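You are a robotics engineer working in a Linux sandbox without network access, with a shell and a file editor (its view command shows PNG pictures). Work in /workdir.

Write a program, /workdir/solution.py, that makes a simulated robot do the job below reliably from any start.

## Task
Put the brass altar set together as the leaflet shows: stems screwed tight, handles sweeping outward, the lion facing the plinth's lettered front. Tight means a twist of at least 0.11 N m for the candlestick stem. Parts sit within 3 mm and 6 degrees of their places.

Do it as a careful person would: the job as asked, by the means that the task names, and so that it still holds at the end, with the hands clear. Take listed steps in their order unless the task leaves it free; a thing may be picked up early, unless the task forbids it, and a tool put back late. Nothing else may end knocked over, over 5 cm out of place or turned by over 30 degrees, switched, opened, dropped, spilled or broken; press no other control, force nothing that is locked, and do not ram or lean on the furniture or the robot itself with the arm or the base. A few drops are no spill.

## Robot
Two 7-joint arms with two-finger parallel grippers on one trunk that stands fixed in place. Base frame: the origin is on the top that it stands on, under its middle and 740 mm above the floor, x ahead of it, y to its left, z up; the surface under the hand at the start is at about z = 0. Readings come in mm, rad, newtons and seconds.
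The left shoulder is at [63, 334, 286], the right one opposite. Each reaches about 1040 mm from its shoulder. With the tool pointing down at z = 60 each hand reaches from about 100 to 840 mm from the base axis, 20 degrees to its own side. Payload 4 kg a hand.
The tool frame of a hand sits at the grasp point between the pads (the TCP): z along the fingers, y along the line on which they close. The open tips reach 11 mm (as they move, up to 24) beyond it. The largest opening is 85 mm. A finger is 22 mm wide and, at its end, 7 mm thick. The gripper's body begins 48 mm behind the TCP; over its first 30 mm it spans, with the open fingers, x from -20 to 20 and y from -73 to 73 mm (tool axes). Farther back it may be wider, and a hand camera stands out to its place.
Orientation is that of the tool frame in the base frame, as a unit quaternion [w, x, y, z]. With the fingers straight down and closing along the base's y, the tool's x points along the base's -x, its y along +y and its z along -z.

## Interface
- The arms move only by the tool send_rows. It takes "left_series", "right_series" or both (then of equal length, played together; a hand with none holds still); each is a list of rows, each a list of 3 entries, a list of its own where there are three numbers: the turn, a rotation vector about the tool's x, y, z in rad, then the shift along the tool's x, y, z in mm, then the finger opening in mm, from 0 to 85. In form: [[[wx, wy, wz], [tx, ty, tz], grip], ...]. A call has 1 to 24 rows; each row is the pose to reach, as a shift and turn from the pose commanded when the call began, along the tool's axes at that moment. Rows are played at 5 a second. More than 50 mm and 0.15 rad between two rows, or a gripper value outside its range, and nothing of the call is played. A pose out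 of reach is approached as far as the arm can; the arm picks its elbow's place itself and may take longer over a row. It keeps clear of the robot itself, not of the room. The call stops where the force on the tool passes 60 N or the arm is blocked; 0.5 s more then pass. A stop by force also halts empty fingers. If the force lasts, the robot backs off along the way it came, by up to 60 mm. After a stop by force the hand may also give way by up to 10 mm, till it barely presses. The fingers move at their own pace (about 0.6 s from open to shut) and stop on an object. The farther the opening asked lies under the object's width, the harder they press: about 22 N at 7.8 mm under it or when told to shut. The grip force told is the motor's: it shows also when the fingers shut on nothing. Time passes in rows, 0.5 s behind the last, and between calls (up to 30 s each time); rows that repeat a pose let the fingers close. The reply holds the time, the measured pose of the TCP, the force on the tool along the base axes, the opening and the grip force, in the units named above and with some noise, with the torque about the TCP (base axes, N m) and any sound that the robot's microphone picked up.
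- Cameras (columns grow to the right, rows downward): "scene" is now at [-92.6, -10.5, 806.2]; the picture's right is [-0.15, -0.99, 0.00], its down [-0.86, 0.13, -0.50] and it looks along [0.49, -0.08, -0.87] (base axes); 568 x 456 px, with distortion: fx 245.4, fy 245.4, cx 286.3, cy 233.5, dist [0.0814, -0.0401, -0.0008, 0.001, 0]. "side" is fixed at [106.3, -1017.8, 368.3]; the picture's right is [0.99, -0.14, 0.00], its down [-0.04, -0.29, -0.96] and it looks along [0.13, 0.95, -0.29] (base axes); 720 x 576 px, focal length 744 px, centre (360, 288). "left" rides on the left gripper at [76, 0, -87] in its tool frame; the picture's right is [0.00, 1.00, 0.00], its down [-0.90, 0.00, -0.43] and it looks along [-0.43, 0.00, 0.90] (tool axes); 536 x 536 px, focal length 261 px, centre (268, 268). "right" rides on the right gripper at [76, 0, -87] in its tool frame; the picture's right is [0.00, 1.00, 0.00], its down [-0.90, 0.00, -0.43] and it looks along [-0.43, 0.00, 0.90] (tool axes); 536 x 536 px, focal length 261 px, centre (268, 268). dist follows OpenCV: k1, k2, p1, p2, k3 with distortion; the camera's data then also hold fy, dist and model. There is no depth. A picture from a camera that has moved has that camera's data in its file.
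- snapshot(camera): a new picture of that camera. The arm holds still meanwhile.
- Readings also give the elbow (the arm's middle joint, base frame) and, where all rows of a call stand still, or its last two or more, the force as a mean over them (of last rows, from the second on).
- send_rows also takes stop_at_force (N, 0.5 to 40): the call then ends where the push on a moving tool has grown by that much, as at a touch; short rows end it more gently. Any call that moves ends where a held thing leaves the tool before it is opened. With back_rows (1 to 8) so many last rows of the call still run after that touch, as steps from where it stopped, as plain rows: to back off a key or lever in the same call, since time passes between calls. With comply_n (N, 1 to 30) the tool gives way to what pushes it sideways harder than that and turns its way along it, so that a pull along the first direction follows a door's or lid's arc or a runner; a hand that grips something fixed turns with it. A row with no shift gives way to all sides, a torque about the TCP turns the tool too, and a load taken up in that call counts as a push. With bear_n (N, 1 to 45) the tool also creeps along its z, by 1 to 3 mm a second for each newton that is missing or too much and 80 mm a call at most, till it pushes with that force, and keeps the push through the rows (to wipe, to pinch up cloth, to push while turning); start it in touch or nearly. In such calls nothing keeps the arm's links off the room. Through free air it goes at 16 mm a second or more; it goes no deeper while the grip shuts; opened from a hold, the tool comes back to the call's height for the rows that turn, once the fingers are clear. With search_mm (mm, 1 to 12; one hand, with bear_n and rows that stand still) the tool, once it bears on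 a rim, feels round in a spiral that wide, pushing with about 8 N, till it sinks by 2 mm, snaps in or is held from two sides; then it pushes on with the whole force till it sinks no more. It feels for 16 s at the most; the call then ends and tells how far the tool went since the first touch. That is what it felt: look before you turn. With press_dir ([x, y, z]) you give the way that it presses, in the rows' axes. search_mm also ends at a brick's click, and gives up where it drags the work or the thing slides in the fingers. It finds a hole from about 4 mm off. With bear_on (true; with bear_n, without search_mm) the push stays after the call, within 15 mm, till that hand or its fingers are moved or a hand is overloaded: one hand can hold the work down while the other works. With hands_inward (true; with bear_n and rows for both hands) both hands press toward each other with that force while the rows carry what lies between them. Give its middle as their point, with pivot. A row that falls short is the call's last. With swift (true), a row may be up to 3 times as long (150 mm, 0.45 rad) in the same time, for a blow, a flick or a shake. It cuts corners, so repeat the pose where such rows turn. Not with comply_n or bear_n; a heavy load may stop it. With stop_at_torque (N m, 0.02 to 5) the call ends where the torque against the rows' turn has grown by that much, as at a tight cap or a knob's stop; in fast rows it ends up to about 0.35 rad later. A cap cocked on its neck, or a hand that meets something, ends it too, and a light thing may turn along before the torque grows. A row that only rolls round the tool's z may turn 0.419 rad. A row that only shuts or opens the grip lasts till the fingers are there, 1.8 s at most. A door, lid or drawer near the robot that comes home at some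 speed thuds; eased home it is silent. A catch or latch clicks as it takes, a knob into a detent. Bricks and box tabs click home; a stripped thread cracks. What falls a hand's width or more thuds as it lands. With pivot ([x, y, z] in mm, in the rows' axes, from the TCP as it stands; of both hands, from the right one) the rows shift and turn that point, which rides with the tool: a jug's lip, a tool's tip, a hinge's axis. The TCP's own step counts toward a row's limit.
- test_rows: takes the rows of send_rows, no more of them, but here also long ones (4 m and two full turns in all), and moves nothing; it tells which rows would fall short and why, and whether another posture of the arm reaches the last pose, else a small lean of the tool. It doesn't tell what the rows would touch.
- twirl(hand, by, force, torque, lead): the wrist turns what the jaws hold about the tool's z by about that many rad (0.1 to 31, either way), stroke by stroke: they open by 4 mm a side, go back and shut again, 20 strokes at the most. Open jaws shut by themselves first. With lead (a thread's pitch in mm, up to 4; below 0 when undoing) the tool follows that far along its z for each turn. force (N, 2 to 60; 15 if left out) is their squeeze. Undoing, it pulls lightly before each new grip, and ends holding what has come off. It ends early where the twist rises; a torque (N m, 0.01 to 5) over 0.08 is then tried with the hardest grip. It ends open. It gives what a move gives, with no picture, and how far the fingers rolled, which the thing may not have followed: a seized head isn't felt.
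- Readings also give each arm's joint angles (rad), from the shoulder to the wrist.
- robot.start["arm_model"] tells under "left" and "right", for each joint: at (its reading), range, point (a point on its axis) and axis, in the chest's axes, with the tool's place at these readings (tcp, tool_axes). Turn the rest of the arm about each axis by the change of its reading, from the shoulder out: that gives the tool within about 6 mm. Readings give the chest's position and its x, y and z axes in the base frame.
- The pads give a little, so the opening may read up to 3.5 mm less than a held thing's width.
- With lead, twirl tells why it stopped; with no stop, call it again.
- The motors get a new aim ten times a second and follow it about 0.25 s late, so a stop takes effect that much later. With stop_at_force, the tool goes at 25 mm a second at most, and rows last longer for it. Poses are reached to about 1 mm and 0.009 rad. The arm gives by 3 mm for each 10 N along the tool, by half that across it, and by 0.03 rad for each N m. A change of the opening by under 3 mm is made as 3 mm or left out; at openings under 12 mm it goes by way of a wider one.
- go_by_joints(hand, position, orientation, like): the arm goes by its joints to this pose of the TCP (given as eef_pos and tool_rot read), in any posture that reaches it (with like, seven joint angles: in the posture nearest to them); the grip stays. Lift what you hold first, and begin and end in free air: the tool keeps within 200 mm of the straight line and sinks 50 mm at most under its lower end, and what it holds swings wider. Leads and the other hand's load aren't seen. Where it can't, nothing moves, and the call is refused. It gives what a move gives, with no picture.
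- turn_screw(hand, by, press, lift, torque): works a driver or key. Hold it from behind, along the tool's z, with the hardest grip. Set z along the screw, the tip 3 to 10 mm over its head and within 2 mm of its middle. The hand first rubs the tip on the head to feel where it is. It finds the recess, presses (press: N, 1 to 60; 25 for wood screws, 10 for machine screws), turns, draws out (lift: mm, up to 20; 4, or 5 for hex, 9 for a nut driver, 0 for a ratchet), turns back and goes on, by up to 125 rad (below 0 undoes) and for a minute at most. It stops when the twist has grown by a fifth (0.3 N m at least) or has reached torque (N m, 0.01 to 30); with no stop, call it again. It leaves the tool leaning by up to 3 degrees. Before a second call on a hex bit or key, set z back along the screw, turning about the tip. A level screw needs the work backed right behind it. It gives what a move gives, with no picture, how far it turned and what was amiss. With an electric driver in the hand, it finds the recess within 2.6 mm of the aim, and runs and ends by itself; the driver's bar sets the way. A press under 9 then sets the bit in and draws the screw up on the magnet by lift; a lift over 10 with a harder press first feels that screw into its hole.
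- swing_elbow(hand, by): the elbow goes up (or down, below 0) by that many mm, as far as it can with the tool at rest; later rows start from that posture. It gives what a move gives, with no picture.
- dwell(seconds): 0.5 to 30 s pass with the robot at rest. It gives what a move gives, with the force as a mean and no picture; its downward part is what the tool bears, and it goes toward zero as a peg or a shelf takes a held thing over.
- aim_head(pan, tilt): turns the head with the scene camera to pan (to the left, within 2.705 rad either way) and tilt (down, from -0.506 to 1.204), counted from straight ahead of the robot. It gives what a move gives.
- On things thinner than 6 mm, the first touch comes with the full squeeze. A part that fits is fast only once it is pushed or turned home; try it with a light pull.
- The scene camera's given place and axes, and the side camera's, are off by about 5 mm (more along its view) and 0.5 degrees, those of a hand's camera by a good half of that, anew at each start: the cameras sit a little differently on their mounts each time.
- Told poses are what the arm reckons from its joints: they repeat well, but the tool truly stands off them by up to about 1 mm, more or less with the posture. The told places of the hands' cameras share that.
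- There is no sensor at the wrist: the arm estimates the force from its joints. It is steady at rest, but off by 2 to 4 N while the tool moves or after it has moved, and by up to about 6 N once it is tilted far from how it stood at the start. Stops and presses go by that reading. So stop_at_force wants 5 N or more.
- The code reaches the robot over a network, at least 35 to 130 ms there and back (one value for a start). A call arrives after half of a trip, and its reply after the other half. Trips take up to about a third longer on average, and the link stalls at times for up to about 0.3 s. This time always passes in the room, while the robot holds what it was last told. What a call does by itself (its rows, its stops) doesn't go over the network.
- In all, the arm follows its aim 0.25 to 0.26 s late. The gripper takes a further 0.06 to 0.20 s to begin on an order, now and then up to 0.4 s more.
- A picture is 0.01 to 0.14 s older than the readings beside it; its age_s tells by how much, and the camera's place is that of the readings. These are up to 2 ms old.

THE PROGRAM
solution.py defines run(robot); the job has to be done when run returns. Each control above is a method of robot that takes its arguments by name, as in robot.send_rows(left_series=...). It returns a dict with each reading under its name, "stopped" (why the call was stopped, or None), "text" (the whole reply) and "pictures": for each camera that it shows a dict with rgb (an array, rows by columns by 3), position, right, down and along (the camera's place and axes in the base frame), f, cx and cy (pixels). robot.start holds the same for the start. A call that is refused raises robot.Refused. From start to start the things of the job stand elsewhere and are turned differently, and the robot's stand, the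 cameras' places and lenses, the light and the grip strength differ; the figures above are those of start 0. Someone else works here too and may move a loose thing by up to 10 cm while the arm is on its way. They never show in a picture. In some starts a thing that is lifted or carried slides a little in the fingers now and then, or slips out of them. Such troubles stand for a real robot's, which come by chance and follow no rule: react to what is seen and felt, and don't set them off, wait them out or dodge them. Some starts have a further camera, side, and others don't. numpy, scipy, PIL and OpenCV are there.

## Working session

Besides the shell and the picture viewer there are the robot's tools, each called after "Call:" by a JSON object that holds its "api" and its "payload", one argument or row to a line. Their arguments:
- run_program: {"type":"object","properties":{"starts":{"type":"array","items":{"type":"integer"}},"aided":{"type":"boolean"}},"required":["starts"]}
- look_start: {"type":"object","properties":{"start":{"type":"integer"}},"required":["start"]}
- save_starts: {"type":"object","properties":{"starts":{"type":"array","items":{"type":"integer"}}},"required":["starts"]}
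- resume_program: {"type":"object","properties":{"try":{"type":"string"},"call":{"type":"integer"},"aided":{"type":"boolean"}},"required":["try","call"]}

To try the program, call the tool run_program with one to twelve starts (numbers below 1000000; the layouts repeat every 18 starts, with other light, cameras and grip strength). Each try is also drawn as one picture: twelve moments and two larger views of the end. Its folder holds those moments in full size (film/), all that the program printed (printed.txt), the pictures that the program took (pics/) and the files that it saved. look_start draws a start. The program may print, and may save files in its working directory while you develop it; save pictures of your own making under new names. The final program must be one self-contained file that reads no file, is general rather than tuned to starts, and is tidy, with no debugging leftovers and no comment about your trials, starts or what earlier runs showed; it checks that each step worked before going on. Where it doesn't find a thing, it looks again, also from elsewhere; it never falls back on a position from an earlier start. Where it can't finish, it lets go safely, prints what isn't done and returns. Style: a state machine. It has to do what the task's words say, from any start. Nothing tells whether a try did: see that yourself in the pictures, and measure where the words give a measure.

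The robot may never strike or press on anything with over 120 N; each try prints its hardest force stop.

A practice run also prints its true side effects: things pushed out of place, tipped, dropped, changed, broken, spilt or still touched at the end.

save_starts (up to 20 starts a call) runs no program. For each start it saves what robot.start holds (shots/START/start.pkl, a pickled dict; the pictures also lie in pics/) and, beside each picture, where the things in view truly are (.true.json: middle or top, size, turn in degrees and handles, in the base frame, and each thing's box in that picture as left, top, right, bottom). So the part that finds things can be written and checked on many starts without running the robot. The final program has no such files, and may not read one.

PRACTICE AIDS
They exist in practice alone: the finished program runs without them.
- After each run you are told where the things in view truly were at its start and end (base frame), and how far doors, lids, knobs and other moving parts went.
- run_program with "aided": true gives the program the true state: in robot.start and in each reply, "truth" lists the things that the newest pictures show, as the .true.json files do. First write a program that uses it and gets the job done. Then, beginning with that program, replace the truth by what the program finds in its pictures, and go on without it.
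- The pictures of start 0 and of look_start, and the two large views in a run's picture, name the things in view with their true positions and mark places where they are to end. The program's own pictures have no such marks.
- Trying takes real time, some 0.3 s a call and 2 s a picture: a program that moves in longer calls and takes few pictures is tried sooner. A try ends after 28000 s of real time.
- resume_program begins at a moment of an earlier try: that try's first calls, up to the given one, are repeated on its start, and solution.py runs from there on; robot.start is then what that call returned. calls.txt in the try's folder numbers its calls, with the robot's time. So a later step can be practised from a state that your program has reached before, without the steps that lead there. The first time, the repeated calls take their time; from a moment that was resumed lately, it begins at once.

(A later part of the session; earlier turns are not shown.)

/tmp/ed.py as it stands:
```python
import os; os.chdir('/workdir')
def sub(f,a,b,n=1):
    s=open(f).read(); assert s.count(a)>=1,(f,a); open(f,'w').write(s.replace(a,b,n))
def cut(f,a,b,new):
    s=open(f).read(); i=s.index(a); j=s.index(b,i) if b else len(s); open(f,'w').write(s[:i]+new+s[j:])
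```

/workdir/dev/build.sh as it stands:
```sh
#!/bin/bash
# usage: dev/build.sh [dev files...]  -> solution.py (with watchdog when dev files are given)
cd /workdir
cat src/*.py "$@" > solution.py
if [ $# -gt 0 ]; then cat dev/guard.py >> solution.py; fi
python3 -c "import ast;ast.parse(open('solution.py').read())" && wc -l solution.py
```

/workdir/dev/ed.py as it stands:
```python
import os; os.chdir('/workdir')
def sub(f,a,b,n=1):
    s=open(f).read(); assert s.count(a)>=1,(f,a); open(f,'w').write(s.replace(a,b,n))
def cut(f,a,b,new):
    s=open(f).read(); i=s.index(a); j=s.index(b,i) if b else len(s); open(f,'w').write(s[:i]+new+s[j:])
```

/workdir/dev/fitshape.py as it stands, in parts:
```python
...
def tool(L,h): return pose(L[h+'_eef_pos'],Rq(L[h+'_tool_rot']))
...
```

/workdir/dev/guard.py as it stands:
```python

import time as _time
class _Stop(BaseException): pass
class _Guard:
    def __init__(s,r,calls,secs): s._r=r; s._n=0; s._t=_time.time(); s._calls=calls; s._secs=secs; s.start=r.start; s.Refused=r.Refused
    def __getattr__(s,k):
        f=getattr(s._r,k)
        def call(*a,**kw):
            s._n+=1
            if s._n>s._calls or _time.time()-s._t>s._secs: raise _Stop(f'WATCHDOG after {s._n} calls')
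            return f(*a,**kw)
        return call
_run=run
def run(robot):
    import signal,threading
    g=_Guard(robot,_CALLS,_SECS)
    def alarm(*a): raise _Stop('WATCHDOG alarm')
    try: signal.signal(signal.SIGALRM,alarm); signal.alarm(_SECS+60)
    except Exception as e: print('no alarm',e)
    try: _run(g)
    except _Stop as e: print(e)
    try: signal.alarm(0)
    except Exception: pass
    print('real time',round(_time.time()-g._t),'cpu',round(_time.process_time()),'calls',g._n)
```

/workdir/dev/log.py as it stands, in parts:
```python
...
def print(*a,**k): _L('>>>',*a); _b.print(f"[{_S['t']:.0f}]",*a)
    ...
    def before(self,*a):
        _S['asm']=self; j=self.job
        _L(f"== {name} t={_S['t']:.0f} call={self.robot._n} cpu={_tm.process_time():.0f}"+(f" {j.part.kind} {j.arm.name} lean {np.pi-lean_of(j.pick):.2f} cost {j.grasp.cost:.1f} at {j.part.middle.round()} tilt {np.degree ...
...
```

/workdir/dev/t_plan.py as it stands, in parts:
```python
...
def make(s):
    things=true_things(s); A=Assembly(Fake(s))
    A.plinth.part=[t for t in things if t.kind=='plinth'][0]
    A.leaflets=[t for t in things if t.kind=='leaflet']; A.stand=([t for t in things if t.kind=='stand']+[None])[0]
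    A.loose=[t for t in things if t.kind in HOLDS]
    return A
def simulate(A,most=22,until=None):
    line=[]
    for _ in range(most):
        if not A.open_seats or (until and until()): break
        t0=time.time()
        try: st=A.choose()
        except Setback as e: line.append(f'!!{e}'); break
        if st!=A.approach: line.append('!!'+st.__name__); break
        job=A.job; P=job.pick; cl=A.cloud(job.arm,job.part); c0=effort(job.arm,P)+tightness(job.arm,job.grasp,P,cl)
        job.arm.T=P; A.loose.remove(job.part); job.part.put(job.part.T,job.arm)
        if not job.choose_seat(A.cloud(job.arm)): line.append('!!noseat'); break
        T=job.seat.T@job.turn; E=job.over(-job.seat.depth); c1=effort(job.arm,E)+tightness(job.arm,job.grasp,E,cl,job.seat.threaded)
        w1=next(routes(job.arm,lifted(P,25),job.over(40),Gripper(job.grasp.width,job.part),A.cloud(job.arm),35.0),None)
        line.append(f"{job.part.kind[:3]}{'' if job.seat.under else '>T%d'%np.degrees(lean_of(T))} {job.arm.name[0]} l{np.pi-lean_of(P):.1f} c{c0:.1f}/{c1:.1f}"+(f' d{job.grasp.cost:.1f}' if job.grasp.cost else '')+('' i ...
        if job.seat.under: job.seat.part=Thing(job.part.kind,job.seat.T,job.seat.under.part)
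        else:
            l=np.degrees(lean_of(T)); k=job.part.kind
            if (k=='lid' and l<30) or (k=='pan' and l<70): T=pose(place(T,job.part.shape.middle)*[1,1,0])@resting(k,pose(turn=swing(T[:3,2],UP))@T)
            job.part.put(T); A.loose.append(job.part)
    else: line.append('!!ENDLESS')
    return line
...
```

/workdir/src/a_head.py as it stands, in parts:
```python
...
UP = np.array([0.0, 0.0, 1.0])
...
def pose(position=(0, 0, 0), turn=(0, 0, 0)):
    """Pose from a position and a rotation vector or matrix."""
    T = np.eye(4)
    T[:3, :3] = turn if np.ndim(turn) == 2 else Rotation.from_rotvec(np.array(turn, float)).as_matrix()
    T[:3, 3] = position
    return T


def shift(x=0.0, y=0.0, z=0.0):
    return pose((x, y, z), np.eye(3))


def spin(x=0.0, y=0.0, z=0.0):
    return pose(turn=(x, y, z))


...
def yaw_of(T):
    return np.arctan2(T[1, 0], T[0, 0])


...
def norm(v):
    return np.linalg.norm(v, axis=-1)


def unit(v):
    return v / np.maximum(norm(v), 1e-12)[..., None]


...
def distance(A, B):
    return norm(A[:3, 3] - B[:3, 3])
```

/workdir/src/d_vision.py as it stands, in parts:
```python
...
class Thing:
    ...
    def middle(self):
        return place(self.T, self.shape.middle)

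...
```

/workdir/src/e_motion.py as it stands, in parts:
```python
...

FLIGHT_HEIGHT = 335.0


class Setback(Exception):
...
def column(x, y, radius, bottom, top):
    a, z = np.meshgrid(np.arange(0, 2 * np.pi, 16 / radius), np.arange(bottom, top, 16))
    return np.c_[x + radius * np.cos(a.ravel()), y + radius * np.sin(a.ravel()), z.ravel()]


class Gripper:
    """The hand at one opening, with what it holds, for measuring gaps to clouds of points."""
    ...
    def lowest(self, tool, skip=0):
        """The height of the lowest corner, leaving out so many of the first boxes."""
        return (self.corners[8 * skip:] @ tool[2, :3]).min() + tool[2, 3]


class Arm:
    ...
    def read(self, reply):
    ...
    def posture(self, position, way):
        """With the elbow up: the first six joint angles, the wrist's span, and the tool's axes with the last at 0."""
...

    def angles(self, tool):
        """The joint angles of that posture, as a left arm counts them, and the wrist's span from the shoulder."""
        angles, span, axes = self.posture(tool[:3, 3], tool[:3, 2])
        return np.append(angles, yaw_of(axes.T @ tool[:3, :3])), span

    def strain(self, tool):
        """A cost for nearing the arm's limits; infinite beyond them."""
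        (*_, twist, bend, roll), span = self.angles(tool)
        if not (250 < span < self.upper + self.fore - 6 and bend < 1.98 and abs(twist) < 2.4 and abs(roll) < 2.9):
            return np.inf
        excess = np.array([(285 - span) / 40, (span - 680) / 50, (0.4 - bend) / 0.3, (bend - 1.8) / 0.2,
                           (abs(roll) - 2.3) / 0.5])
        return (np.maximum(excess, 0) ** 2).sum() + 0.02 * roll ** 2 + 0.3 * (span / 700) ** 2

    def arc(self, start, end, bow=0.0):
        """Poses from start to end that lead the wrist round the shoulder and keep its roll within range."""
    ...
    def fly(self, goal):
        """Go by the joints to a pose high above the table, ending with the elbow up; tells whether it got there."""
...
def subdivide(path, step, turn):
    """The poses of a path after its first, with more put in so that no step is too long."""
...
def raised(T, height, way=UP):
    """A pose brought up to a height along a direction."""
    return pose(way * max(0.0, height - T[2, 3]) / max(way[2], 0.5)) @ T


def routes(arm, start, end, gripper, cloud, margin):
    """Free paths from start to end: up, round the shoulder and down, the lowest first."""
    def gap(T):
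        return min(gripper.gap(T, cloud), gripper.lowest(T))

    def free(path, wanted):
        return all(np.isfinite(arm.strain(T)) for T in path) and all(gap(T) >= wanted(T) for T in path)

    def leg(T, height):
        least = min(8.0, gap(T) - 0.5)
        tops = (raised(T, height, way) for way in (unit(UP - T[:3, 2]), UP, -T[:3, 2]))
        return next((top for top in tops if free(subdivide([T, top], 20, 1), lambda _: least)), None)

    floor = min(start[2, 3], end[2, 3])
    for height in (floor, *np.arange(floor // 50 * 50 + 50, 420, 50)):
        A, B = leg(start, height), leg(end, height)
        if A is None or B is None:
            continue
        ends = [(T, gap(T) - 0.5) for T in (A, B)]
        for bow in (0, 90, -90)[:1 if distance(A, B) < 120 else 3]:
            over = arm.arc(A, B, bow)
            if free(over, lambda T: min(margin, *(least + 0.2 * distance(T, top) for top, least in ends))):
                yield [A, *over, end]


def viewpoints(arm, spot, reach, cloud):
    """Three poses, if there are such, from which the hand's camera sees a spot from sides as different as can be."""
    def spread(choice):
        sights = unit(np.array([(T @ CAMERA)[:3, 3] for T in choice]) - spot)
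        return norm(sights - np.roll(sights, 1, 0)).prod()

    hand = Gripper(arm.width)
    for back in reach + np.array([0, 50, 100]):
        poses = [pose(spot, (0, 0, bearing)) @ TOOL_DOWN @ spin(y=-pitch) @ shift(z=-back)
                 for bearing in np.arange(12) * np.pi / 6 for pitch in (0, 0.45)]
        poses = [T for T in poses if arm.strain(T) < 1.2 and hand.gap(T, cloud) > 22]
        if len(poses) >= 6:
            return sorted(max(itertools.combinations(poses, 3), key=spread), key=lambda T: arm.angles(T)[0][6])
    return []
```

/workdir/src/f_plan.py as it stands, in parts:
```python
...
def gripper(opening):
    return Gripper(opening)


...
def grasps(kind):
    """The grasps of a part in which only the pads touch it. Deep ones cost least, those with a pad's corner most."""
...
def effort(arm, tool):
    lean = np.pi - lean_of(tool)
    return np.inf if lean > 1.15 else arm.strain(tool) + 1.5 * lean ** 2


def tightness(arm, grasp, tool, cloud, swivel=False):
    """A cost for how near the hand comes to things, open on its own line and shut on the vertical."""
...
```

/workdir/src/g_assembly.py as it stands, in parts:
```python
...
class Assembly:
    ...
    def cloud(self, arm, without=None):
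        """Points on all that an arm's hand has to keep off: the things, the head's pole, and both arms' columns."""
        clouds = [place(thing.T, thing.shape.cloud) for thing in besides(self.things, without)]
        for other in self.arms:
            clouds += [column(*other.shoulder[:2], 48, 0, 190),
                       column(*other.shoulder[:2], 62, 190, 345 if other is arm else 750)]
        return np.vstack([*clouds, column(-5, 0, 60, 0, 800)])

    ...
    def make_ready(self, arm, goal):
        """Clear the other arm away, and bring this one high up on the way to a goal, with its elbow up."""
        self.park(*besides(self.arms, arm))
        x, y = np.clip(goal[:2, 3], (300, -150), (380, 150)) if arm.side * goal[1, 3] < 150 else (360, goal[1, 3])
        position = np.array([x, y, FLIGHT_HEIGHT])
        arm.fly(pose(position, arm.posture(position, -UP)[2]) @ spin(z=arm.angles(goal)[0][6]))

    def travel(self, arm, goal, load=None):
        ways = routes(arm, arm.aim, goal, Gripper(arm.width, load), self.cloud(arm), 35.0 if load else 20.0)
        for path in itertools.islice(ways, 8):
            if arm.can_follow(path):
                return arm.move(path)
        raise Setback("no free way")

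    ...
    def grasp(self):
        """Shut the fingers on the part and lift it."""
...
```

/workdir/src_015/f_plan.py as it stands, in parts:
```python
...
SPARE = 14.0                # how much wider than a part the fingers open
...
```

```bash
cd /workdir; python3 - <<'E'
exec(open('/tmp/ed.py').read())
cut('src/e_motion.py','def routes(','def viewpoints(','''def routes(arm, start, end, gripper, cloud, margins):
    """Free paths from start to end: up, round the shoulder and down, else by way of a high pose before the robot.

    Those that keep the first of the margins come first, and of them the lowest.
    """
    def gap(T):
        return min(gripper.gap(T, cloud), gripper.lowest(T))

    def free(path, wanted):
        return all(np.isfinite(arm.strain(T)) for T in path) and all(gap(T) >= wanted(T) for T in path)

    @functools.cache
    def top(index, height):
        T = (start, end)[index]
        least = min(8.0, gap(T) - 0.5)
        tops = (raised(T, height, way) for way in (unit(UP - T[:3, 2]), UP, -T[:3, 2]))
        return next((top for top in tops if free(subdivide([T, top], 20, 1), lambda _: least)), None)

    def bridges(pairs, margin):
        for A, B in pairs:
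            if A is not None and B is not None:
                ends = [(T, gap(T) - 0.5) for T in (A, B)]
                for bow in (0, 90, -90)[:1 if distance(A, B) < 120 else 3]:
                    over = arm.arc(A, B, bow)
                    if free(over, lambda T: min(margin, *(least + 0.2 * distance(T, stop) for stop, least in ends))):
                        yield [A, *over]

    floor = min(start[2, 3], end[2, 3])
    heights = (floor, *np.arange(floor // 50 * 50 + 50, 420, 50))
    rolls = [arm.angles(T)[0][6] for T in (start, end)]
    hubs = [arm.before((start[1, 3] + end[1, 3]) / 2, roll) for roll in (np.mean(rolls), *rolls)]
    for margin in margins:
        for path in bridges(((top(0, height), top(1, height)) for height in heights), margin):
            yield [*path, end]
        for hub in hubs:
            first = next(bridges(((top(0, height), hub) for height in heights), margin), None)
            second = next(bridges(((hub, top(1, height)) for height in heights), margin), None)
            if first and second:
                yield [*first, *second[1:], end]


''')
sub('src/e_motion.py','''    def angles(self, tool):''','''    def before(self, y, roll):
        """A pose high up before the robot, as near to y as is easy, with the tool down and the wrist at a roll."""
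        position = np.array([340, self.side * np.clip(self.side * y, -150, 600), FLIGHT_HEIGHT])
        return pose(position, self.posture(position, -UP)[2]) @ spin(z=roll)

    def angles(self, tool):''')
sub('src/e_motion.py','''        """A cost for nearing the arm's limits; infinite beyond them."""
        (*_, twist, bend, roll), span = self.angles(tool)
        if not (250 < span < self.upper + self.fore - 6 and bend < 1.98 and abs(twist) < 2.4 and abs(roll) < 2.9):
            return np.inf
        excess = np.array([(285 - span) / 40, (span - 680) / 50, (0.4 - bend) / 0.3, (bend - 1.8) / 0.2,
                           (abs(roll) - 2.3) / 0.5])
''','''        """A cost for nearing the arm's limits, or the head's pole with its links; infinite beyond them."""
        (*_, twist, bend, roll), span = self.angles(tool)
        wrist, pole = (tool[:3, 3] - self.wrist * tool[:3, 2] - self.shoulder)[:2], POLE - self.shoulder[:2]
        room = norm(pole - wrist * np.clip(pole @ wrist / (wrist @ wrist), 0, 1))
        if not (250 < span < self.upper + self.fore - 6 and bend < 1.98 and abs(twist) < 2.4 and abs(roll) < 2.9 and room > 85):
            return np.inf
        excess = np.array([(285 - span) / 40, (span - 680) / 50, (0.4 - bend) / 0.3, (bend - 1.8) / 0.2,
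                           (abs(roll) - 2.3) / 0.5, (125 - room) / 25])
''')
sub('src/e_motion.py','FLIGHT_HEIGHT = 335.0\n','FLIGHT_HEIGHT = 335.0\nPOLE = np.array([-5.0, 0.0])\n')
sub('src/g_assembly.py','column(-5, 0, 60, 0, 800)','column(*POLE, 60, 0, 800)')
sub('src/g_assembly.py','''        x, y = np.clip(goal[:2, 3], (300, -150), (380, 150)) if arm.side * goal[1, 3] < 150 else (360, goal[1, 3])
        position = np.array([x, y, FLIGHT_HEIGHT])
        arm.fly(pose(position, arm.posture(position, -UP)[2]) @ spin(z=arm.angles(goal)[0][6]))
''','''        arm.fly(arm.before(goal[1, 3], arm.angles(goal)[0][6]))
''')
sub('src/g_assembly.py','35.0 if load else 20.0)','(35, 22, 12) if load else (20, 12))')
sub('dev/t_plan.py','35.0),None)','(35,22,12)),None)')
sub('dev/t_plan.py',"        job.arm.T=P;","""        S=P@shift(z=-90); w0=next(routes(job.arm,job.arm.before(S[1,3],job.arm.angles(S)[0][6]),S,Gripper(job.grasp.width+SPARE),A.cloud(job.arm),(20,12)),None)
        if not w0: line.append('!!NOAPPROACH')
        job.arm.T=P;""")
E
timeout 560 python3 -m dev.t_plan 0 1 2 3 4 5 6 7 8 > /tmp/p1.txt 2>&1 & timeout 560 python3 -m dev.t_plan 9 10 11 12 13 14 15 16 17; wait; cat /tmp/p1.txt
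```

```text
{'urn': 1060, 'handle': 188, 'lid': 1274, 'stem': 154, 'pan': 252, 'socket': 175} 3.0054166316986084
9 47s urn r l0.0 c0.1/0.2; han r l0.3 c0.8/0.3 d0.8; han r l0.5 c1.0/0.5 d0.8; lid l l0.0 c0.1/0.2; ste>T0 r l0.5 c0.8/2.1 d0.3; ste l l0.0 c0.1/1.2 6s; ste>T0 l l0.5 c0.8/2.1 d0.3; ste r l0.0 c0.1/1.2 5s; pan r l0.0 c0.2/0.1 10s; pan l l0.0 c0.2/0.1; soc r l0.0 c0.2/0.5 d0.3 18s; soc r l0.3 c0.4/0.5 d0.8
10 46s urn r l0.0 c0.2/0.1; han l l0.3 c0.5/0.3 d0.3; han l l0.3 c0.6/0.3 d0.3; lid r l0.0 c0.2/0.1; ste>T0 l l0.6 c0.9/2.0 d1.2; ste r l0.0 c0.1/1.2 6s; ste>T0 l l0.8 c1.4/1.2 d0.3; ste r l0.0 c0.1/1.2; pan r l0.0 c0.2/0.1 10s; pan l l0.3 c0.2/0.3 d0.3; soc r l0.0 c0.1/0.6 d0.3 20s; soc r l0.3 c0.4/0.4 d0.8
11 56s urn l l0.0 c0.2/0.1; han l l0.3 c0.2/0.2 d0.3; han l l0.3 c0.2/0.2 d0.3; lid l l0.3 c0.3/0.2; ste>T0 l l0.5 c0.6/2.8 d0.3; ste l l0.0 c0.1/1.2 8s; ste>T0 l l0.6 c0.9/2.1 d1.2; ste r l0.0 c0.1/1.3; pan r l0.0 c0.2/0.2 9s; pan l l0.3 c0.2/0.2 d0.3; soc l l0.0 c0.1/0.5 d0.3 24s; soc r l0.3 c1.1/0.5 d0.8 5s
12 47s urn r l0.0 c0.1/0.1; han r l0.0 c0.1/0.1 d0.8; han r l0.3 c0.2/0.2 d0.8; lid l l0.3 c0.4/0.4; ste r l0.0 c0.1/1.2 5s; ste>T0 l l0.5 c1.1/1.9 d0.3; ste r l0.0 c0.2/1.2 5s; pan r l0.0 c0.2/0.1 8s; pan l l0.0 c0.3/0.2; soc r l0.0 c0.1/0.6 d0.3 22s; soc r l0.3 c0.2/0.4 d0.8
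13 45s urn l l0.0 c0.2/0.1; han r l0.3 c0.2/0.4 d0.3; han l l0.3 c0.4/0.3 d0.3; lid l l0.0 c0.1/0.1; ste r l0.0 c0.1/1.3 8s; ste>T91 r l0.5 c1.2/1.3 d0.3; ste>T0 l l0.8 c1.1/1.2 d0.3; ste l l0.0 c0.2/1.2; pan l l0.0 c0.2/0.1 9s; pan l l0.5 c0.5/0.5 d1.2; soc l l0.0 c0.2/0.5 d0.3 17s; soc r l0.0 c0.1/0.6 d0.3
14 50s urn r l0.0 c0.1/0.1; han r l0.0 c0.1/0.1 d0.8; han r l0.3 c0.2/0.2 d0.8; lid l l0.3 c0.7/0.3; ste>T0 l l0.5 c1.7/1.9 d0.3; ste r l0.0 c0.1/1.2 10s; ste>T0 r l0.8 c2.3/1.0 d0.3; ste r l0.0 c0.1/1.2; pan l l0.0 c0.2/0.2 8s; pan l l0.0 c0.3/0.3; soc l l0.0 c0.1/0.6 d0.3 21s; soc r l0.3 c0.3/0.4 d0.8
15 63s urn l l0.0 c0.1/0.1; han l l0.3 c0.3/0.2 d0.3; han l l0.3 c0.3/0.2 d0.3; lid l l0.0 c0.1/0.1; ste l l0.0 c0.1/1.2 26s; ste l l0.0 c0.2/1.2 5s; pan l l0.0 c0.2/0.1 7s; pan l l0.3 c0.2/0.2 d0.3; soc l l0.0 c0.3/0.5 d0.3 19s; soc r l0.0 c0.2/0.6 d0.3
16 47s urn r l0.3 c0.2/0.3; han r l0.3 c0.2/0.3 d0.3; han r l0.3 c0.2/0.3 d0.3; lid r l0.3 c0.4/0.3; ste r l0.0 c0.5/1.2 4s; ste>T0 l l0.8 c1.1/1.4 d0.3; ste l l0.0 c0.2/1.2; pan l l0.0 c0.2/0.1 9s; pan l l0.3 c0.2/0.2 d0.3; soc l l0.3 c0.2/0.4 d0.8 23s; soc r l0.5 c0.6/1.1 d0.8
17 39s urn l l0.0 c0.2/0.1; han r l0.3 c0.2/0.4 d0.3; han l l0.3 c0.3/0.3 d0.3; lid l l0.0 c0.1/0.1; ste r l0.0 c0.1/1.3 8s; ste>T0 l l0.5 c0.6/3.3 d0.3; ste l l0.0 c0.1/1.2; pan l l0.0 c0.2/0.1 6s; pan r l0.0 c0.3/0.2; soc l l0.3 c0.2/0.4 d0.8 16s; soc r l0.3 c0.6/0.5 d0.8
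{'urn': 1060, 'handle': 188, 'lid': 1274, 'stem': 154, 'pan': 252, 'socket': 175} 3.181088924407959
0 45s urn r l0.0 c0.1/0.1; han l l0.3 c0.4/0.3 d0.3; han l l0.0 c0.8/0.3 d0.8; lid r l0.3 c0.2/0.3; ste r l0.0 c0.7/1.0 d0.3; ste>T0 l l0.8 c1.2/1.2 d0.3; ste r l0.0 c0.1/1.3; pan r l0.3 c0.3/0.2 d0.3 10s; pan l l0.3 c0.2/0.3 d0.3; soc l l0.0 c0.1/0.6 d0.3 21s; soc r l0.0 c0.1/0.5 d0.3
1 49s urn r l0.0 c0.1/0.2; han l l0.3 c0.3/0.2 d0.3; han r l0.3 c0.3/0.4 d0.3; lid l l0.0 c0.1/0.1; ste r l0.0 c0.1/1.2 10s; ste>T0 l l0.5 c0.8/3.2 d0.3; ste l l0.0 c0.1/1.2; pan l l0.0 c0.2/0.1 9s; pan r l0.0 c0.2/0.1; soc r l0.0 c0.2/0.6 d0.3 20s; soc r l0.0 c0.4/0.7 d0.3
2 78s urn r l0.0 c0.1/0.2; han l l0.3 c0.2/0.2 d0.3; han r l0.3 c0.2/0.4 d0.3; lid l l0.0 c0.2/0.1; ste r l0.0 c0.1/1.3 32s; ste r l0.0 c0.3/1.4; pan l l0.0 c0.2/0.1 9s; pan l l0.3 c0.2/0.2 d0.3; soc l l0.3 c0.2/0.4 d0.8 27s; soc l l0.0 c0.5/0.2 d0.8
3 51s urn r l0.0 c0.1/0.1; han l l0.3 c0.6/0.2 d0.3; han r l0.5 c0.8/0.6 d0.8; lid r l0.3 c0.2/0.2; ste r l0.0 c0.1/1.2 5s; ste>T91 r l0.2 c0.4/0.5; ste>T0 l l0.5 c0.6/2.1 d0.3; ste r l0.0 c0.1/1.2; pan r l0.0 c0.2/0.1 9s; pan r l0.0 c0.3/0.2; soc l l0.0 c0.1/0.6 d0.3 25s; soc r l0.3 c0.4/0.4 d0.8
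4 49s urn l l0.0 c0.2/0.2; han l l0.3 c0.4/0.3 d0.3; han l l0.3 c0.5/0.3 d0.3; lid r l0.0 c0.1/0.2; ste r l0.0 c0.1/1.2 6s; ste>T0 r l0.5 c0.8/2.1 d0.3; ste r l0.0 c0.2/1.3; pan r l0.0 c0.2/0.1 10s; pan l l0.0 c0.2/0.1; soc l l0.0 c0.2/0.6 d0.3 22s; soc r l0.0 c0.2/0.5 d0.3
5 51s urn r l0.0 c0.1/0.1; han l l0.3 c0.3/0.3 d0.3; han l l0.3 c0.4/0.8 d0.3; lid l l0.0 c0.1/0.3; ste r l0.0 c0.1/1.2 6s; ste>T0 r l0.5 c0.7/2.0 d0.3; ste l l0.0 c0.1/1.2; pan r l0.0 c0.2/0.1 10s; pan r l0.0 c0.3/0.2; soc l l0.0 c0.1/0.6 d0.3 26s; soc r l0.3 c1.0/0.4 d0.8
6 49s urn r l0.0 c0.1/0.1; han r l0.5 c0.7/0.6 d0.8; han>T0 r l0.8 c1.7/1.0 d1.2; han l l0.3 c0.6/0.2 d0.3; lid r l0.0 c0.3/0.1; ste>T0 l l0.5 c0.6/2.0 d0.3; ste r l0.0 c0.1/1.2 9s; ste>T0 r l0.8 c1.3/2.3 d1.2; ste r l0.0 c0.1/1.3; pan r l0.0 c0.2/0.1 8s; pan r l0.0 c0.3/0.2; soc l l0.0 c0.1/0.6 d0.3 19s; soc l l0.3 c0.2/0.5 d0.8
7 45s urn r l0.0 c0.1/0.2; han l l0.3 c0.4/0.3 d0.3; han r l0.3 c0.2/0.3 d0.8; lid l l0.0 c0.2/0.2; ste>T0 l l0.5 c0.6/2.1 d0.3; ste r l0.0 c0.1/1.2 8s; ste>T0 r l0.5 c0.6/3.2 d0.3; ste r l0.0 c0.1/1.3; pan l l0.0 c0.2/0.1 8s; pan r l0.0 c0.3/0.1; soc r l0.0 c0.1/0.5 d0.3 18s; soc l l0.0 c0.1/0.6 d0.3
8 47s urn l l0.0 c0.2/0.2; han r l0.0 c0.1/0.1 d0.8; han r l0.3 c0.2/0.2 d0.8; lid l l0.3 c0.6/0.3; ste>T0 r l0.5 c1.5/2.0 d1.2; ste l l0.0 c0.1/1.2 5s; ste>T91 r l0.0 c0.4/0.2; ste>T0 l l0.8 c1.4/1.2 d0.3; ste r l0.0 c0.1/1.2; pan r l0.0 c0.2/0.1 10s; pan r l0.0 c0.2/0.2; soc r l0.0 c0.3/0.5 d0.3 20s; soc l l0.3 c0.2/0.5 d0.8
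```

```bash
cd /workdir; bash dev/build.sh dev/log.py; cat > dev/tmp.py <<'E'
from dev.t_plan import *
A=make(6); print(simulate(A,most=1))
hs=[p for p in A.loose if p.kind=='handle']
print([(h.T[:3,3],np.degrees(yaw_of(h.T))) for h in hs], A.plinth.part.T[:3,3],np.degrees(yaw_of(A.plinth.part.T)))
print([(t.kind,t.middle.round()) for t in A.things])
for h in hs:
  keep=list(A.loose); A.loose=[p for p in keep if p.kind!='handle' or p is h]
  for arm in A.arms:
    cl=A.cloud(arm,h)
    for g in grasps('handle'):
        P=h.T@g.T; e=effort(arm,P)
        if np.isfinite(e):
            t=tightness(arm,g,P,cl)
            if np.isfinite(t) or g.cost==0.8:
              print(h.T[:2,3].round(),arm.name,'way',P[:3,2],'cost',g.cost,'e %.1f t %.1f'%(e,t),'span %.0f'%arm.angles(P)[1],['%.1f/%.1f'%(effort(arm,s.T@g.T),tightness(arm,g,s.T@g.T,cl)) for s in A.seats[1:3]]) if h.T[0,3]<190 else None
  A.loose=keep
E
python3 -m dev.tmp | cut -c1-400 | head -70
```

```text
1835 solution.py
['urn r l0.0 c0.1/0.1', '!!ENDLESS']
[(array([ 163.37, -327.83,   20.  ]), np.float64(-85.0)), (array([ 168.37, -392.83,   20.  ]), np.float64(-85.0))] [319. -10.   0.] 6.000000000000001
[('plinth', array([319., -10.,  30.])), ('urn', array([319., -10.,  65.])), ('stand', array([ 167., -368.,   10.])), ('handle', array([ 164., -335.,   46.])), ('handle', array([ 169., -400.,   46.])), ('lid', array([ 266., -509.,   32.])), ('pan', array([314., 152.,   6.])), ('socket', array([288., 352.,  16.])), ('pan', array([178., 159.,   6.])), ('socket', array([438., 127.,  16.])), ('stem', a
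[ 163. -328.] left way [ 0.04 -0.49 -0.87] cost 0.8 e 2.3 t inf span 507 ['0.5/0.0', '0.6/0.0']
[ 163. -328.] left way [-0.  0. -1.] cost 0.8 e 0.4 t inf span 675 ['0.2/0.0', '0.2/0.0']
[ 163. -328.] left way [ 0.02 -0.26 -0.97] cost 0.8 e 0.4 t inf span 590 ['0.3/0.0', '0.4/0.0']
[ 163. -328.] left way [ 0.04 -0.49 -0.87] cost 0.8 e 1.1 t inf span 507 ['0.6/0.0', '0.9/0.0']
[ 163. -328.] right way [ 0.08 -0.86 -0.51] cost 0 e 1.7 t 1.8 span 286 ['1.8/inf', '1.8/inf']
[ 163. -328.] right way [ 0.08 -0.86 -0.51] cost 0.3 e 1.7 t 1.6 span 293 ['2.1/inf', '1.8/inf']
[ 163. -328.] right way [ 0.08 -0.86 -0.51] cost 0.8 e 1.7 t 1.3 span 302 ['2.9/inf', '1.8/inf']
[ 163. -328.] right way [ 0.08 -0.86 -0.51] cost 1.2 e 1.7 t 0.2 span 305 ['3.0/inf', '1.8/inf']
[ 163. -328.] right way [ 0.08 -0.86 -0.51] cost 2 e 1.7 t 0.1 span 307 ['3.2/inf', '1.9/inf']
[ 163. -328.] right way [-0.08  0.86 -0.51] cost 0.3 e 1.7 t 0.0 span 309 ['inf/inf', 'inf/inf']
[ 163. -328.] right way [-0.08  0.86 -0.51] cost 0.8 e 1.7 t 0.0 span 318 ['inf/inf', 'inf/inf']
[ 163. -328.] right way [-0.08  0.86 -0.51] cost 1.2 e 1.7 t 0.0 span 313 ['inf/inf', 'inf/inf']
[ 163. -328.] right way [-0.08  0.86 -0.51] cost 1.2 e 1.7 t 0.0 span 321 ['inf/inf', 'inf/inf']
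[ 163. -328.] right way [-0.08  0.86 -0.51] cost 2 e 1.7 t 0.0 span 313 ['inf/inf', 'inf/inf']
[ 163. -328.] right way [-0.08  0.86 -0.51] cost 2 e 1.7 t 0.0 span 323 ['inf/inf', 'inf/inf']
[ 163. -328.] right way [-0.06  0.7  -0.71] cost 0.8 e 1.3 t 1.1 span 262 ['1.2/inf', 'inf/inf']
[ 163. -328.] right way [-0.06  0.7  -0.71] cost 1.2 e 1.2 t 0.5 span 265 ['1.2/inf', 'inf/inf']
[ 163. -328.] right way [-0.06  0.7  -0.71] cost 2 e 1.4 t 2.0 span 258 ['1.2/inf', 'inf/inf']
[ 163. -328.] right way [-0.06  0.7  -0.71] cost 2 e 1.2 t 0.3 span 267 ['1.2/inf', 'inf/inf']
[ 163. -328.] right way [-0.7  -0.06 -0.71] cost 3.2 e 1.0 t 1.2 span 339 ['1.2/inf', '1.5/inf']
[ 163. -328.] right way [-0.7  -0.06 -0.71] cost 4 e 1.0 t 1.0 span 341 ['1.2/inf', '1.5/inf']
[ 168. -393.] left way [ 0.02 -0.26 -0.97] cost 0.8 e 0.5 t inf span 654 ['0.3/0.0', '0.4/0.0']
[ 168. -393.] left way [ 0.04 -0.49 -0.87] cost 0.8 e 0.7 t inf span 572 ['0.6/0.0', '0.9/0.0']
[ 168. -393.] right way [-0.08  0.86 -0.51] cost 0.3 e 1.7 t 0.0 span 369 ['inf/inf', 'inf/inf']
[ 168. -393.] right way [-0.08  0.86 -0.51] cost 0.8 e 1.7 t 0.0 span 379 ['inf/inf', 'inf/inf']
[ 168. -393.] right way [-0.08  0.86 -0.51] cost 1.2 e 1.7 t 0.0 span 373 ['inf/inf', 'inf/inf']
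[ 168. -393.] right way [-0.08  0.86 -0.51] cost 1.2 e 1.7 t 0.0 span 382 ['inf/inf', 'inf/inf']
[ 168. -393.] right way [-0.08  0.86 -0.51] cost 2 e 1.7 t 0.0 span 374 ['inf/inf', 'inf/inf']
[ 168. -393.] right way [-0.08  0.86 -0.51] cost 2 e 1.7 t 0.0 span 384 ['inf/inf', 'inf/inf']
[ 168. -393.] right way [-0.06  0.7  -0.71] cost 0.8 e 1.0 t 0.0 span 323 ['1.2/inf', 'inf/inf']
[ 168. -393.] right way [-0.06  0.7  -0.71] cost 1.2 e 1.0 t 0.0 span 318 ['1.2/inf', 'inf/inf']
[ 168. -393.] right way [-0.06  0.7  -0.71] cost 1.2 e 1.0 t 0.0 span 326 ['1.2/inf', 'inf/inf']
[ 168. -393.] right way [-0.06  0.7  -0.71] cost 2 e 1.0 t 0.0 span 318 ['1.2/inf', 'inf/inf']
[ 168. -393.] right way [-0.06  0.7  -0.71] cost 2 e 1.0 t 0.0 span 328 ['1.2/inf', 'inf/inf']
[ 168. -393.] right way [-0.04  0.49 -0.87] cost 0.8 e 0.7 t 0.0 span 265 ['0.6/0.0', '0.7/inf']
[ 168. -393.] right way [-0.04  0.49 -0.87] cost 1.2 e 0.9 t 0.0 span 260 ['0.6/0.0', '0.5/inf']
[ 168. -393.] right way [-0.04  0.49 -0.87] cost 1.2 e 0.6 t 0.0 span 268 ['0.6/0.0', '0.8/inf']
[ 168. -393.] right way [-0.04  0.49 -0.87] cost 2 e 0.8 t 0.0 span 260 ['0.6/0.0', '0.5/inf']
[ 168. -393.] right way [-0.04  0.49 -0.87] cost 2 e 0.6 t 0.0 span 270 ['0.6/0.0', '0.9/inf']
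[ 168. -393.] right way [-0.7  -0.06 -0.71] cost 3.2 e 1.0 t 1.2 span 346 ['1.2/inf', '1.5/inf']
[ 168. -393.] right way [-0.7  -0.06 -0.71] cost 4 e 1.0 t 1.0 span 348 ['1.2/inf', '1.5/inf']
```

Call:
{"api": "run_program", "payload": {
  "starts": [1,9,15],
  "aided": true
}}

```text
start 1: the program ran to its end; ended at 992 s after 415 calls; force stops 0; side effects: none; picture: runs/016_start1/film.png
truly, at the start (base frame, mm): altar plinth middle [368.0, 109.0, 31.0], turned -90.0 degrees; brass urn middle [369.0, -136.0, 51.0], turned -72.0 degrees; urn handle middle [300.0, -263.0, 45.0], turned -73.0 degrees; urn handle middle [319.0, -325.0, 45.0], turned -73.0 degrees; lion lid middle [263.0, -57.0, 32.0], turned -178.0 degrees; drip pan middle [201.0, 64.0, 7.0], turned 33.0 degrees; candle socket middle [267.0, 236.0, 16.0], turned 77.0 degrees; drip pan middle [273.0, 592.0, 7.0], turned -147.0 degrees; candle socket middle [272.0, 326.0, 16.0], turned -45.0 degrees; candlestick stem middle [274.0, 402.0, 14.0], turned -27.0 degrees; candlestick stem middle [386.0, -275.0, 45.0], turned -67.0 degrees; red gift box right lid wing middle [595.0, 194.0, 2.0], turned to 0.0 degrees (shut 90.0, open 0.0); red gift box lid flap middle [530.0, 100.0, 2.0], turned to -0.0 degrees (shut 90.0, open 0.0); altar set leaflet middle [576.0, 477.0, 133.0], turned -81.0 degrees; red gift box lid middle [597.0, 100.0, 2.0], turned to -0.0 degrees (shut 90.0, open 0.0); red gift box right back ear middle [670.0, 207.0, 2.0], turned to 0.0 degrees (shut 90.0, open 0.0)
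truly, at the end (base frame, mm): altar plinth middle [368.0, 109.0, 31.0], turned -90.0 degrees; brass urn middle [368.0, 108.0, 65.0], turned -91.0 degrees; urn handle middle [368.0, 164.0, 117.0], turned 90.0 degrees; urn handle middle [367.0, 52.0, 117.0], turned -90.0 degrees; lion lid middle [368.0, 108.0, 140.0], turned -91.0 degrees; drip pan middle [368.0, -1.0, 135.0], turned 17.0 degrees; candle socket middle [368.0, -1.0, 147.0], turned 120.0 degrees; drip pan middle [368.0, 219.0, 135.0], turned 107.0 degrees; candle socket middle [368.0, 219.0, 147.0], turned -22.0 degrees; candlestick stem middle [368.0, 219.0, 98.0], turned -96.0 degrees; candlestick stem middle [368.0, -1.0, 97.0], turned -7.0 degrees; pink banded bamboo tube middle [320.0, -775.0, 9.0], turned -90.0 degrees; teal banded bamboo tube middle [335.0, -679.0, 9.0], turned -90.0 degrees; orange banded bamboo tube middle [335.0, -727.0, 9.0], turned -90.0 degrees
truly, parts that move: red gift box right lid wing turns from 90 (shut) to 0 (open) degrees: 0 at the start, 0 to 0 on the way, 0 at the end; red gift box lid flap turns from 90 (shut) to 0 (open) degrees: -0 at the start, -0 to -0 on the way, -0 at the end; red gift box lid turns from 90 (shut) to 0 (open) degrees: -0 at the start, -0 to -0 on the way, -0 at the end; red gift box right back ear turns from 90 (shut) to 0 (open) degrees: 0 at the start, 0 to 0 on the way, 0 at the end; red gift box left lid wing turns from 90 (shut) to 0 (open) degrees: 0 at the start, 0 to 0 on the way, 0 at the end; red gift box back wall turns from 90 (shut) to 0 (open) degrees: -0 at the start, -0 to -0 on the way, -0 at the end; red gift box left back ear turns from 90 (shut) to 0 (open) degrees: 0 at the start, 0 to 0 on the way, 0 at the end
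[143] grasp: the right hand was stopped: stopped in row 6 (right hand): the held thing left the tool; the commanded pose is now the measured one
[992] the altar set is together
[992] real time 1219 cpu 90 calls 415

start 9: the program ran to its end; ended at 1005 s after 425 calls; force stops 0; side effects: none; picture: runs/016_start9/film.png
truly, at the start (base frame, mm): altar plinth middle [351.0, -11.0, 31.0], turned -91.0 degrees; brass urn middle [360.0, -262.0, 51.0], turned 77.0 degrees; urn handle middle [187.0, -339.0, 45.0], turned -63.0 degrees; urn handle middle [216.0, -397.0, 45.0], turned -63.0 degrees; lion lid middle [181.0, 12.0, 32.0], turned -110.0 degrees; drip pan middle [484.0, 112.0, 7.0], turned 180.0 degrees; candle socket middle [191.0, 273.0, 16.0], turned -62.0 degrees; drip pan middle [205.0, 99.0, 7.0], turned 107.0 degrees; candle socket middle [210.0, 379.0, 16.0], turned -96.0 degrees; candlestick stem middle [320.0, 241.0, 14.0], turned -89.0 degrees; candlestick stem middle [367.0, -405.0, 14.0], turned 114.0 degrees; gift box leaflet middle [551.0, -380.0, 133.0], turned 90.0 degrees; red gift box left lid wing middle [595.0, -95.0, 2.0], turned to 0.0 degrees (shut 90.0, open 0.0); red gift box right lid wing middle [595.0, 94.0, 2.0], turned to 0.0 degrees (shut 90.0, open 0.0); red gift box lid flap middle [530.0, 0.0, 2.0], turned to -0.0 degrees (shut 90.0, open 0.0); altar set leaflet middle [587.0, 370.0, 133.0], turned -92.0 degrees
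truly, at the end (base frame, mm): altar plinth middle [351.0, -11.0, 31.0], turned -91.0 degrees; brass urn middle [350.0, -12.0, 65.0], turned -92.0 degrees; urn handle middle [348.0, -68.0, 117.0], turned -93.0 degrees; urn handle middle [352.0, 44.0, 117.0], turned 88.0 degrees; lion lid middle [351.0, -12.0, 140.0], turned -92.0 degrees; drip pan middle [354.0, 98.0, 135.0], turned -167.0 degrees; candle socket middle [348.0, -121.0, 147.0], turned -94.0 degrees; drip pan middle [347.0, -121.0, 135.0], turned 91.0 degrees; candle socket middle [353.0, 98.0, 147.0], turned -98.0 degrees; candlestick stem middle [353.0, 99.0, 97.0], turned -131.0 degrees; candlestick stem middle [348.0, -121.0, 97.0], turned -83.0 degrees
truly, parts that move: red gift box left lid wing turns from 90 (shut) to 0 (open) degrees: 0 at the start, 0 to 0 on the way, 0 at the end; red gift box right lid wing turns from 90 (shut) to 0 (open) degrees: 0 at the start, 0 to 0 on the way, 0 at the end; red gift box lid flap turns from 90 (shut) to 0 (open) degrees: -0 at the start, -0 to -0 on the way, -0 at the end; red gift box lid turns from 90 (shut) to 0 (open) degrees: -0 at the start, -0 to -0 on the way, -0 at the end; red gift box right back ear turns from 90 (shut) to 0 (open) degrees: 0 at the start, 0 to 0 on the way, 0 at the end; red gift box back wall turns from 90 (shut) to 0 (open) degrees: -0 at the start, -0 to -0 on the way, -0 at the end; red gift box left back ear turns from 90 (shut) to 0 (open) degrees: 0 at the start, 0 to 0 on the way, 0 at the end
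[259] (search handle)
[1005] the altar set is together
[1005] real time 1243 cpu 89 calls 425

start 15: the program ran to its end; ended at 916 s after 361 calls; force stops 0; side effects: none; picture: runs/016_start15/film.png
truly, at the start (base frame, mm): altar plinth middle [360.0, 200.0, 31.0], turned -90.0 degrees; brass urn middle [139.0, 64.0, 51.0], turned 61.0 degrees; urn handle middle [298.0, -75.0, 45.0], turned -105.0 degrees; urn handle middle [281.0, -137.0, 45.0], turned -105.0 degrees; lion lid middle [465.0, 169.0, 32.0], turned -149.0 degrees; drip pan middle [395.0, 664.0, 7.0], turned 130.0 degrees; candle socket middle [250.0, 130.0, 16.0], turned -5.0 degrees; drip pan middle [240.0, 467.0, 7.0], turned 138.0 degrees; candle socket middle [216.0, 263.0, 16.0], turned -13.0 degrees; candlestick stem middle [400.0, 446.0, 45.0], turned -103.0 degrees; candlestick stem middle [414.0, -45.0, 45.0], turned -73.0 degrees; altar set leaflet middle [564.0, 567.0, 133.0], turned -89.0 degrees; red gift box right lid wing middle [595.0, 294.0, 2.0], turned to 0.0 degrees (shut 90.0, open 0.0); red gift box lid flap middle [530.0, 200.0, 2.0], turned to -0.0 degrees (shut 90.0, open 0.0); handle stand middle [290.0, -107.0, 10.0], turned -105.0 degrees; gift box leaflet middle [551.0, -180.0, 133.0], turned 90.0 degrees
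truly, at the end (base frame, mm): altar plinth middle [360.0, 200.0, 31.0], turned -90.0 degrees; brass urn middle [359.0, 199.0, 65.0], turned -90.0 degrees; urn handle middle [359.0, 255.0, 117.0], turned 90.0 degrees; urn handle middle [359.0, 143.0, 117.0], turned -89.0 degrees; lion lid middle [360.0, 199.0, 140.0], turned -90.0 degrees; drip pan middle [360.0, 90.0, 135.0], turned 25.0 degrees; candle socket middle [359.0, 310.0, 147.0], turned 56.0 degrees; drip pan middle [360.0, 310.0, 135.0], turned -117.0 degrees; candle socket middle [360.0, 90.0, 147.0], turned 2.0 degrees; candlestick stem middle [360.0, 310.0, 98.0], turned -80.0 degrees; candlestick stem middle [360.0, 90.0, 97.0], turned -113.0 degrees; pink banded bamboo tube middle [320.0, -675.0, 9.0], turned -90.0 degrees; red banded bamboo tube middle [335.0, -723.0, 9.0], turned -90.0 degrees; orange banded bamboo tube middle [335.0, -627.0, 9.0], turned -90.0 degrees
truly, parts that move: red gift box right lid wing turns from 90 (shut) to 0 (open) degrees: 0 at the start, 0 to 0 on the way, 0 at the end; red gift box lid flap turns from 90 (shut) to 0 (open) degrees: -0 at the start, -0 to -0 on the way, -0 at the end; red gift box right back ear turns from 90 (shut) to 0 (open) degrees: 0 at the start, 0 to 0 on the way, 0 at the end; red gift box lid turns from 90 (shut) to 0 (open) degrees: -0 at the start, -0 to -0 on the way, -0 at the end; red gift box left lid wing turns from 90 (shut) to 0 (open) degrees: 0 at the start, 0 to 0 on the way, 0 at the end; red gift box back wall turns from 90 (shut) to 0 (open) degrees: -0 at the start, -0 to -0 on the way, -0 at the end; red gift box left back ear turns from 90 (shut) to 0 (open) degrees: 0 at the start, 0 to 0 on the way, 0 at the end
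[168] (urn slid 4)
[216] (handle slid 2)
[264] (handle slid 2)
[281] (search handle)
[328] (lid slid 2)
[813] (socket slid 2)
[916] the altar set is together
[916] real time 1166 cpu 102 calls 361
```

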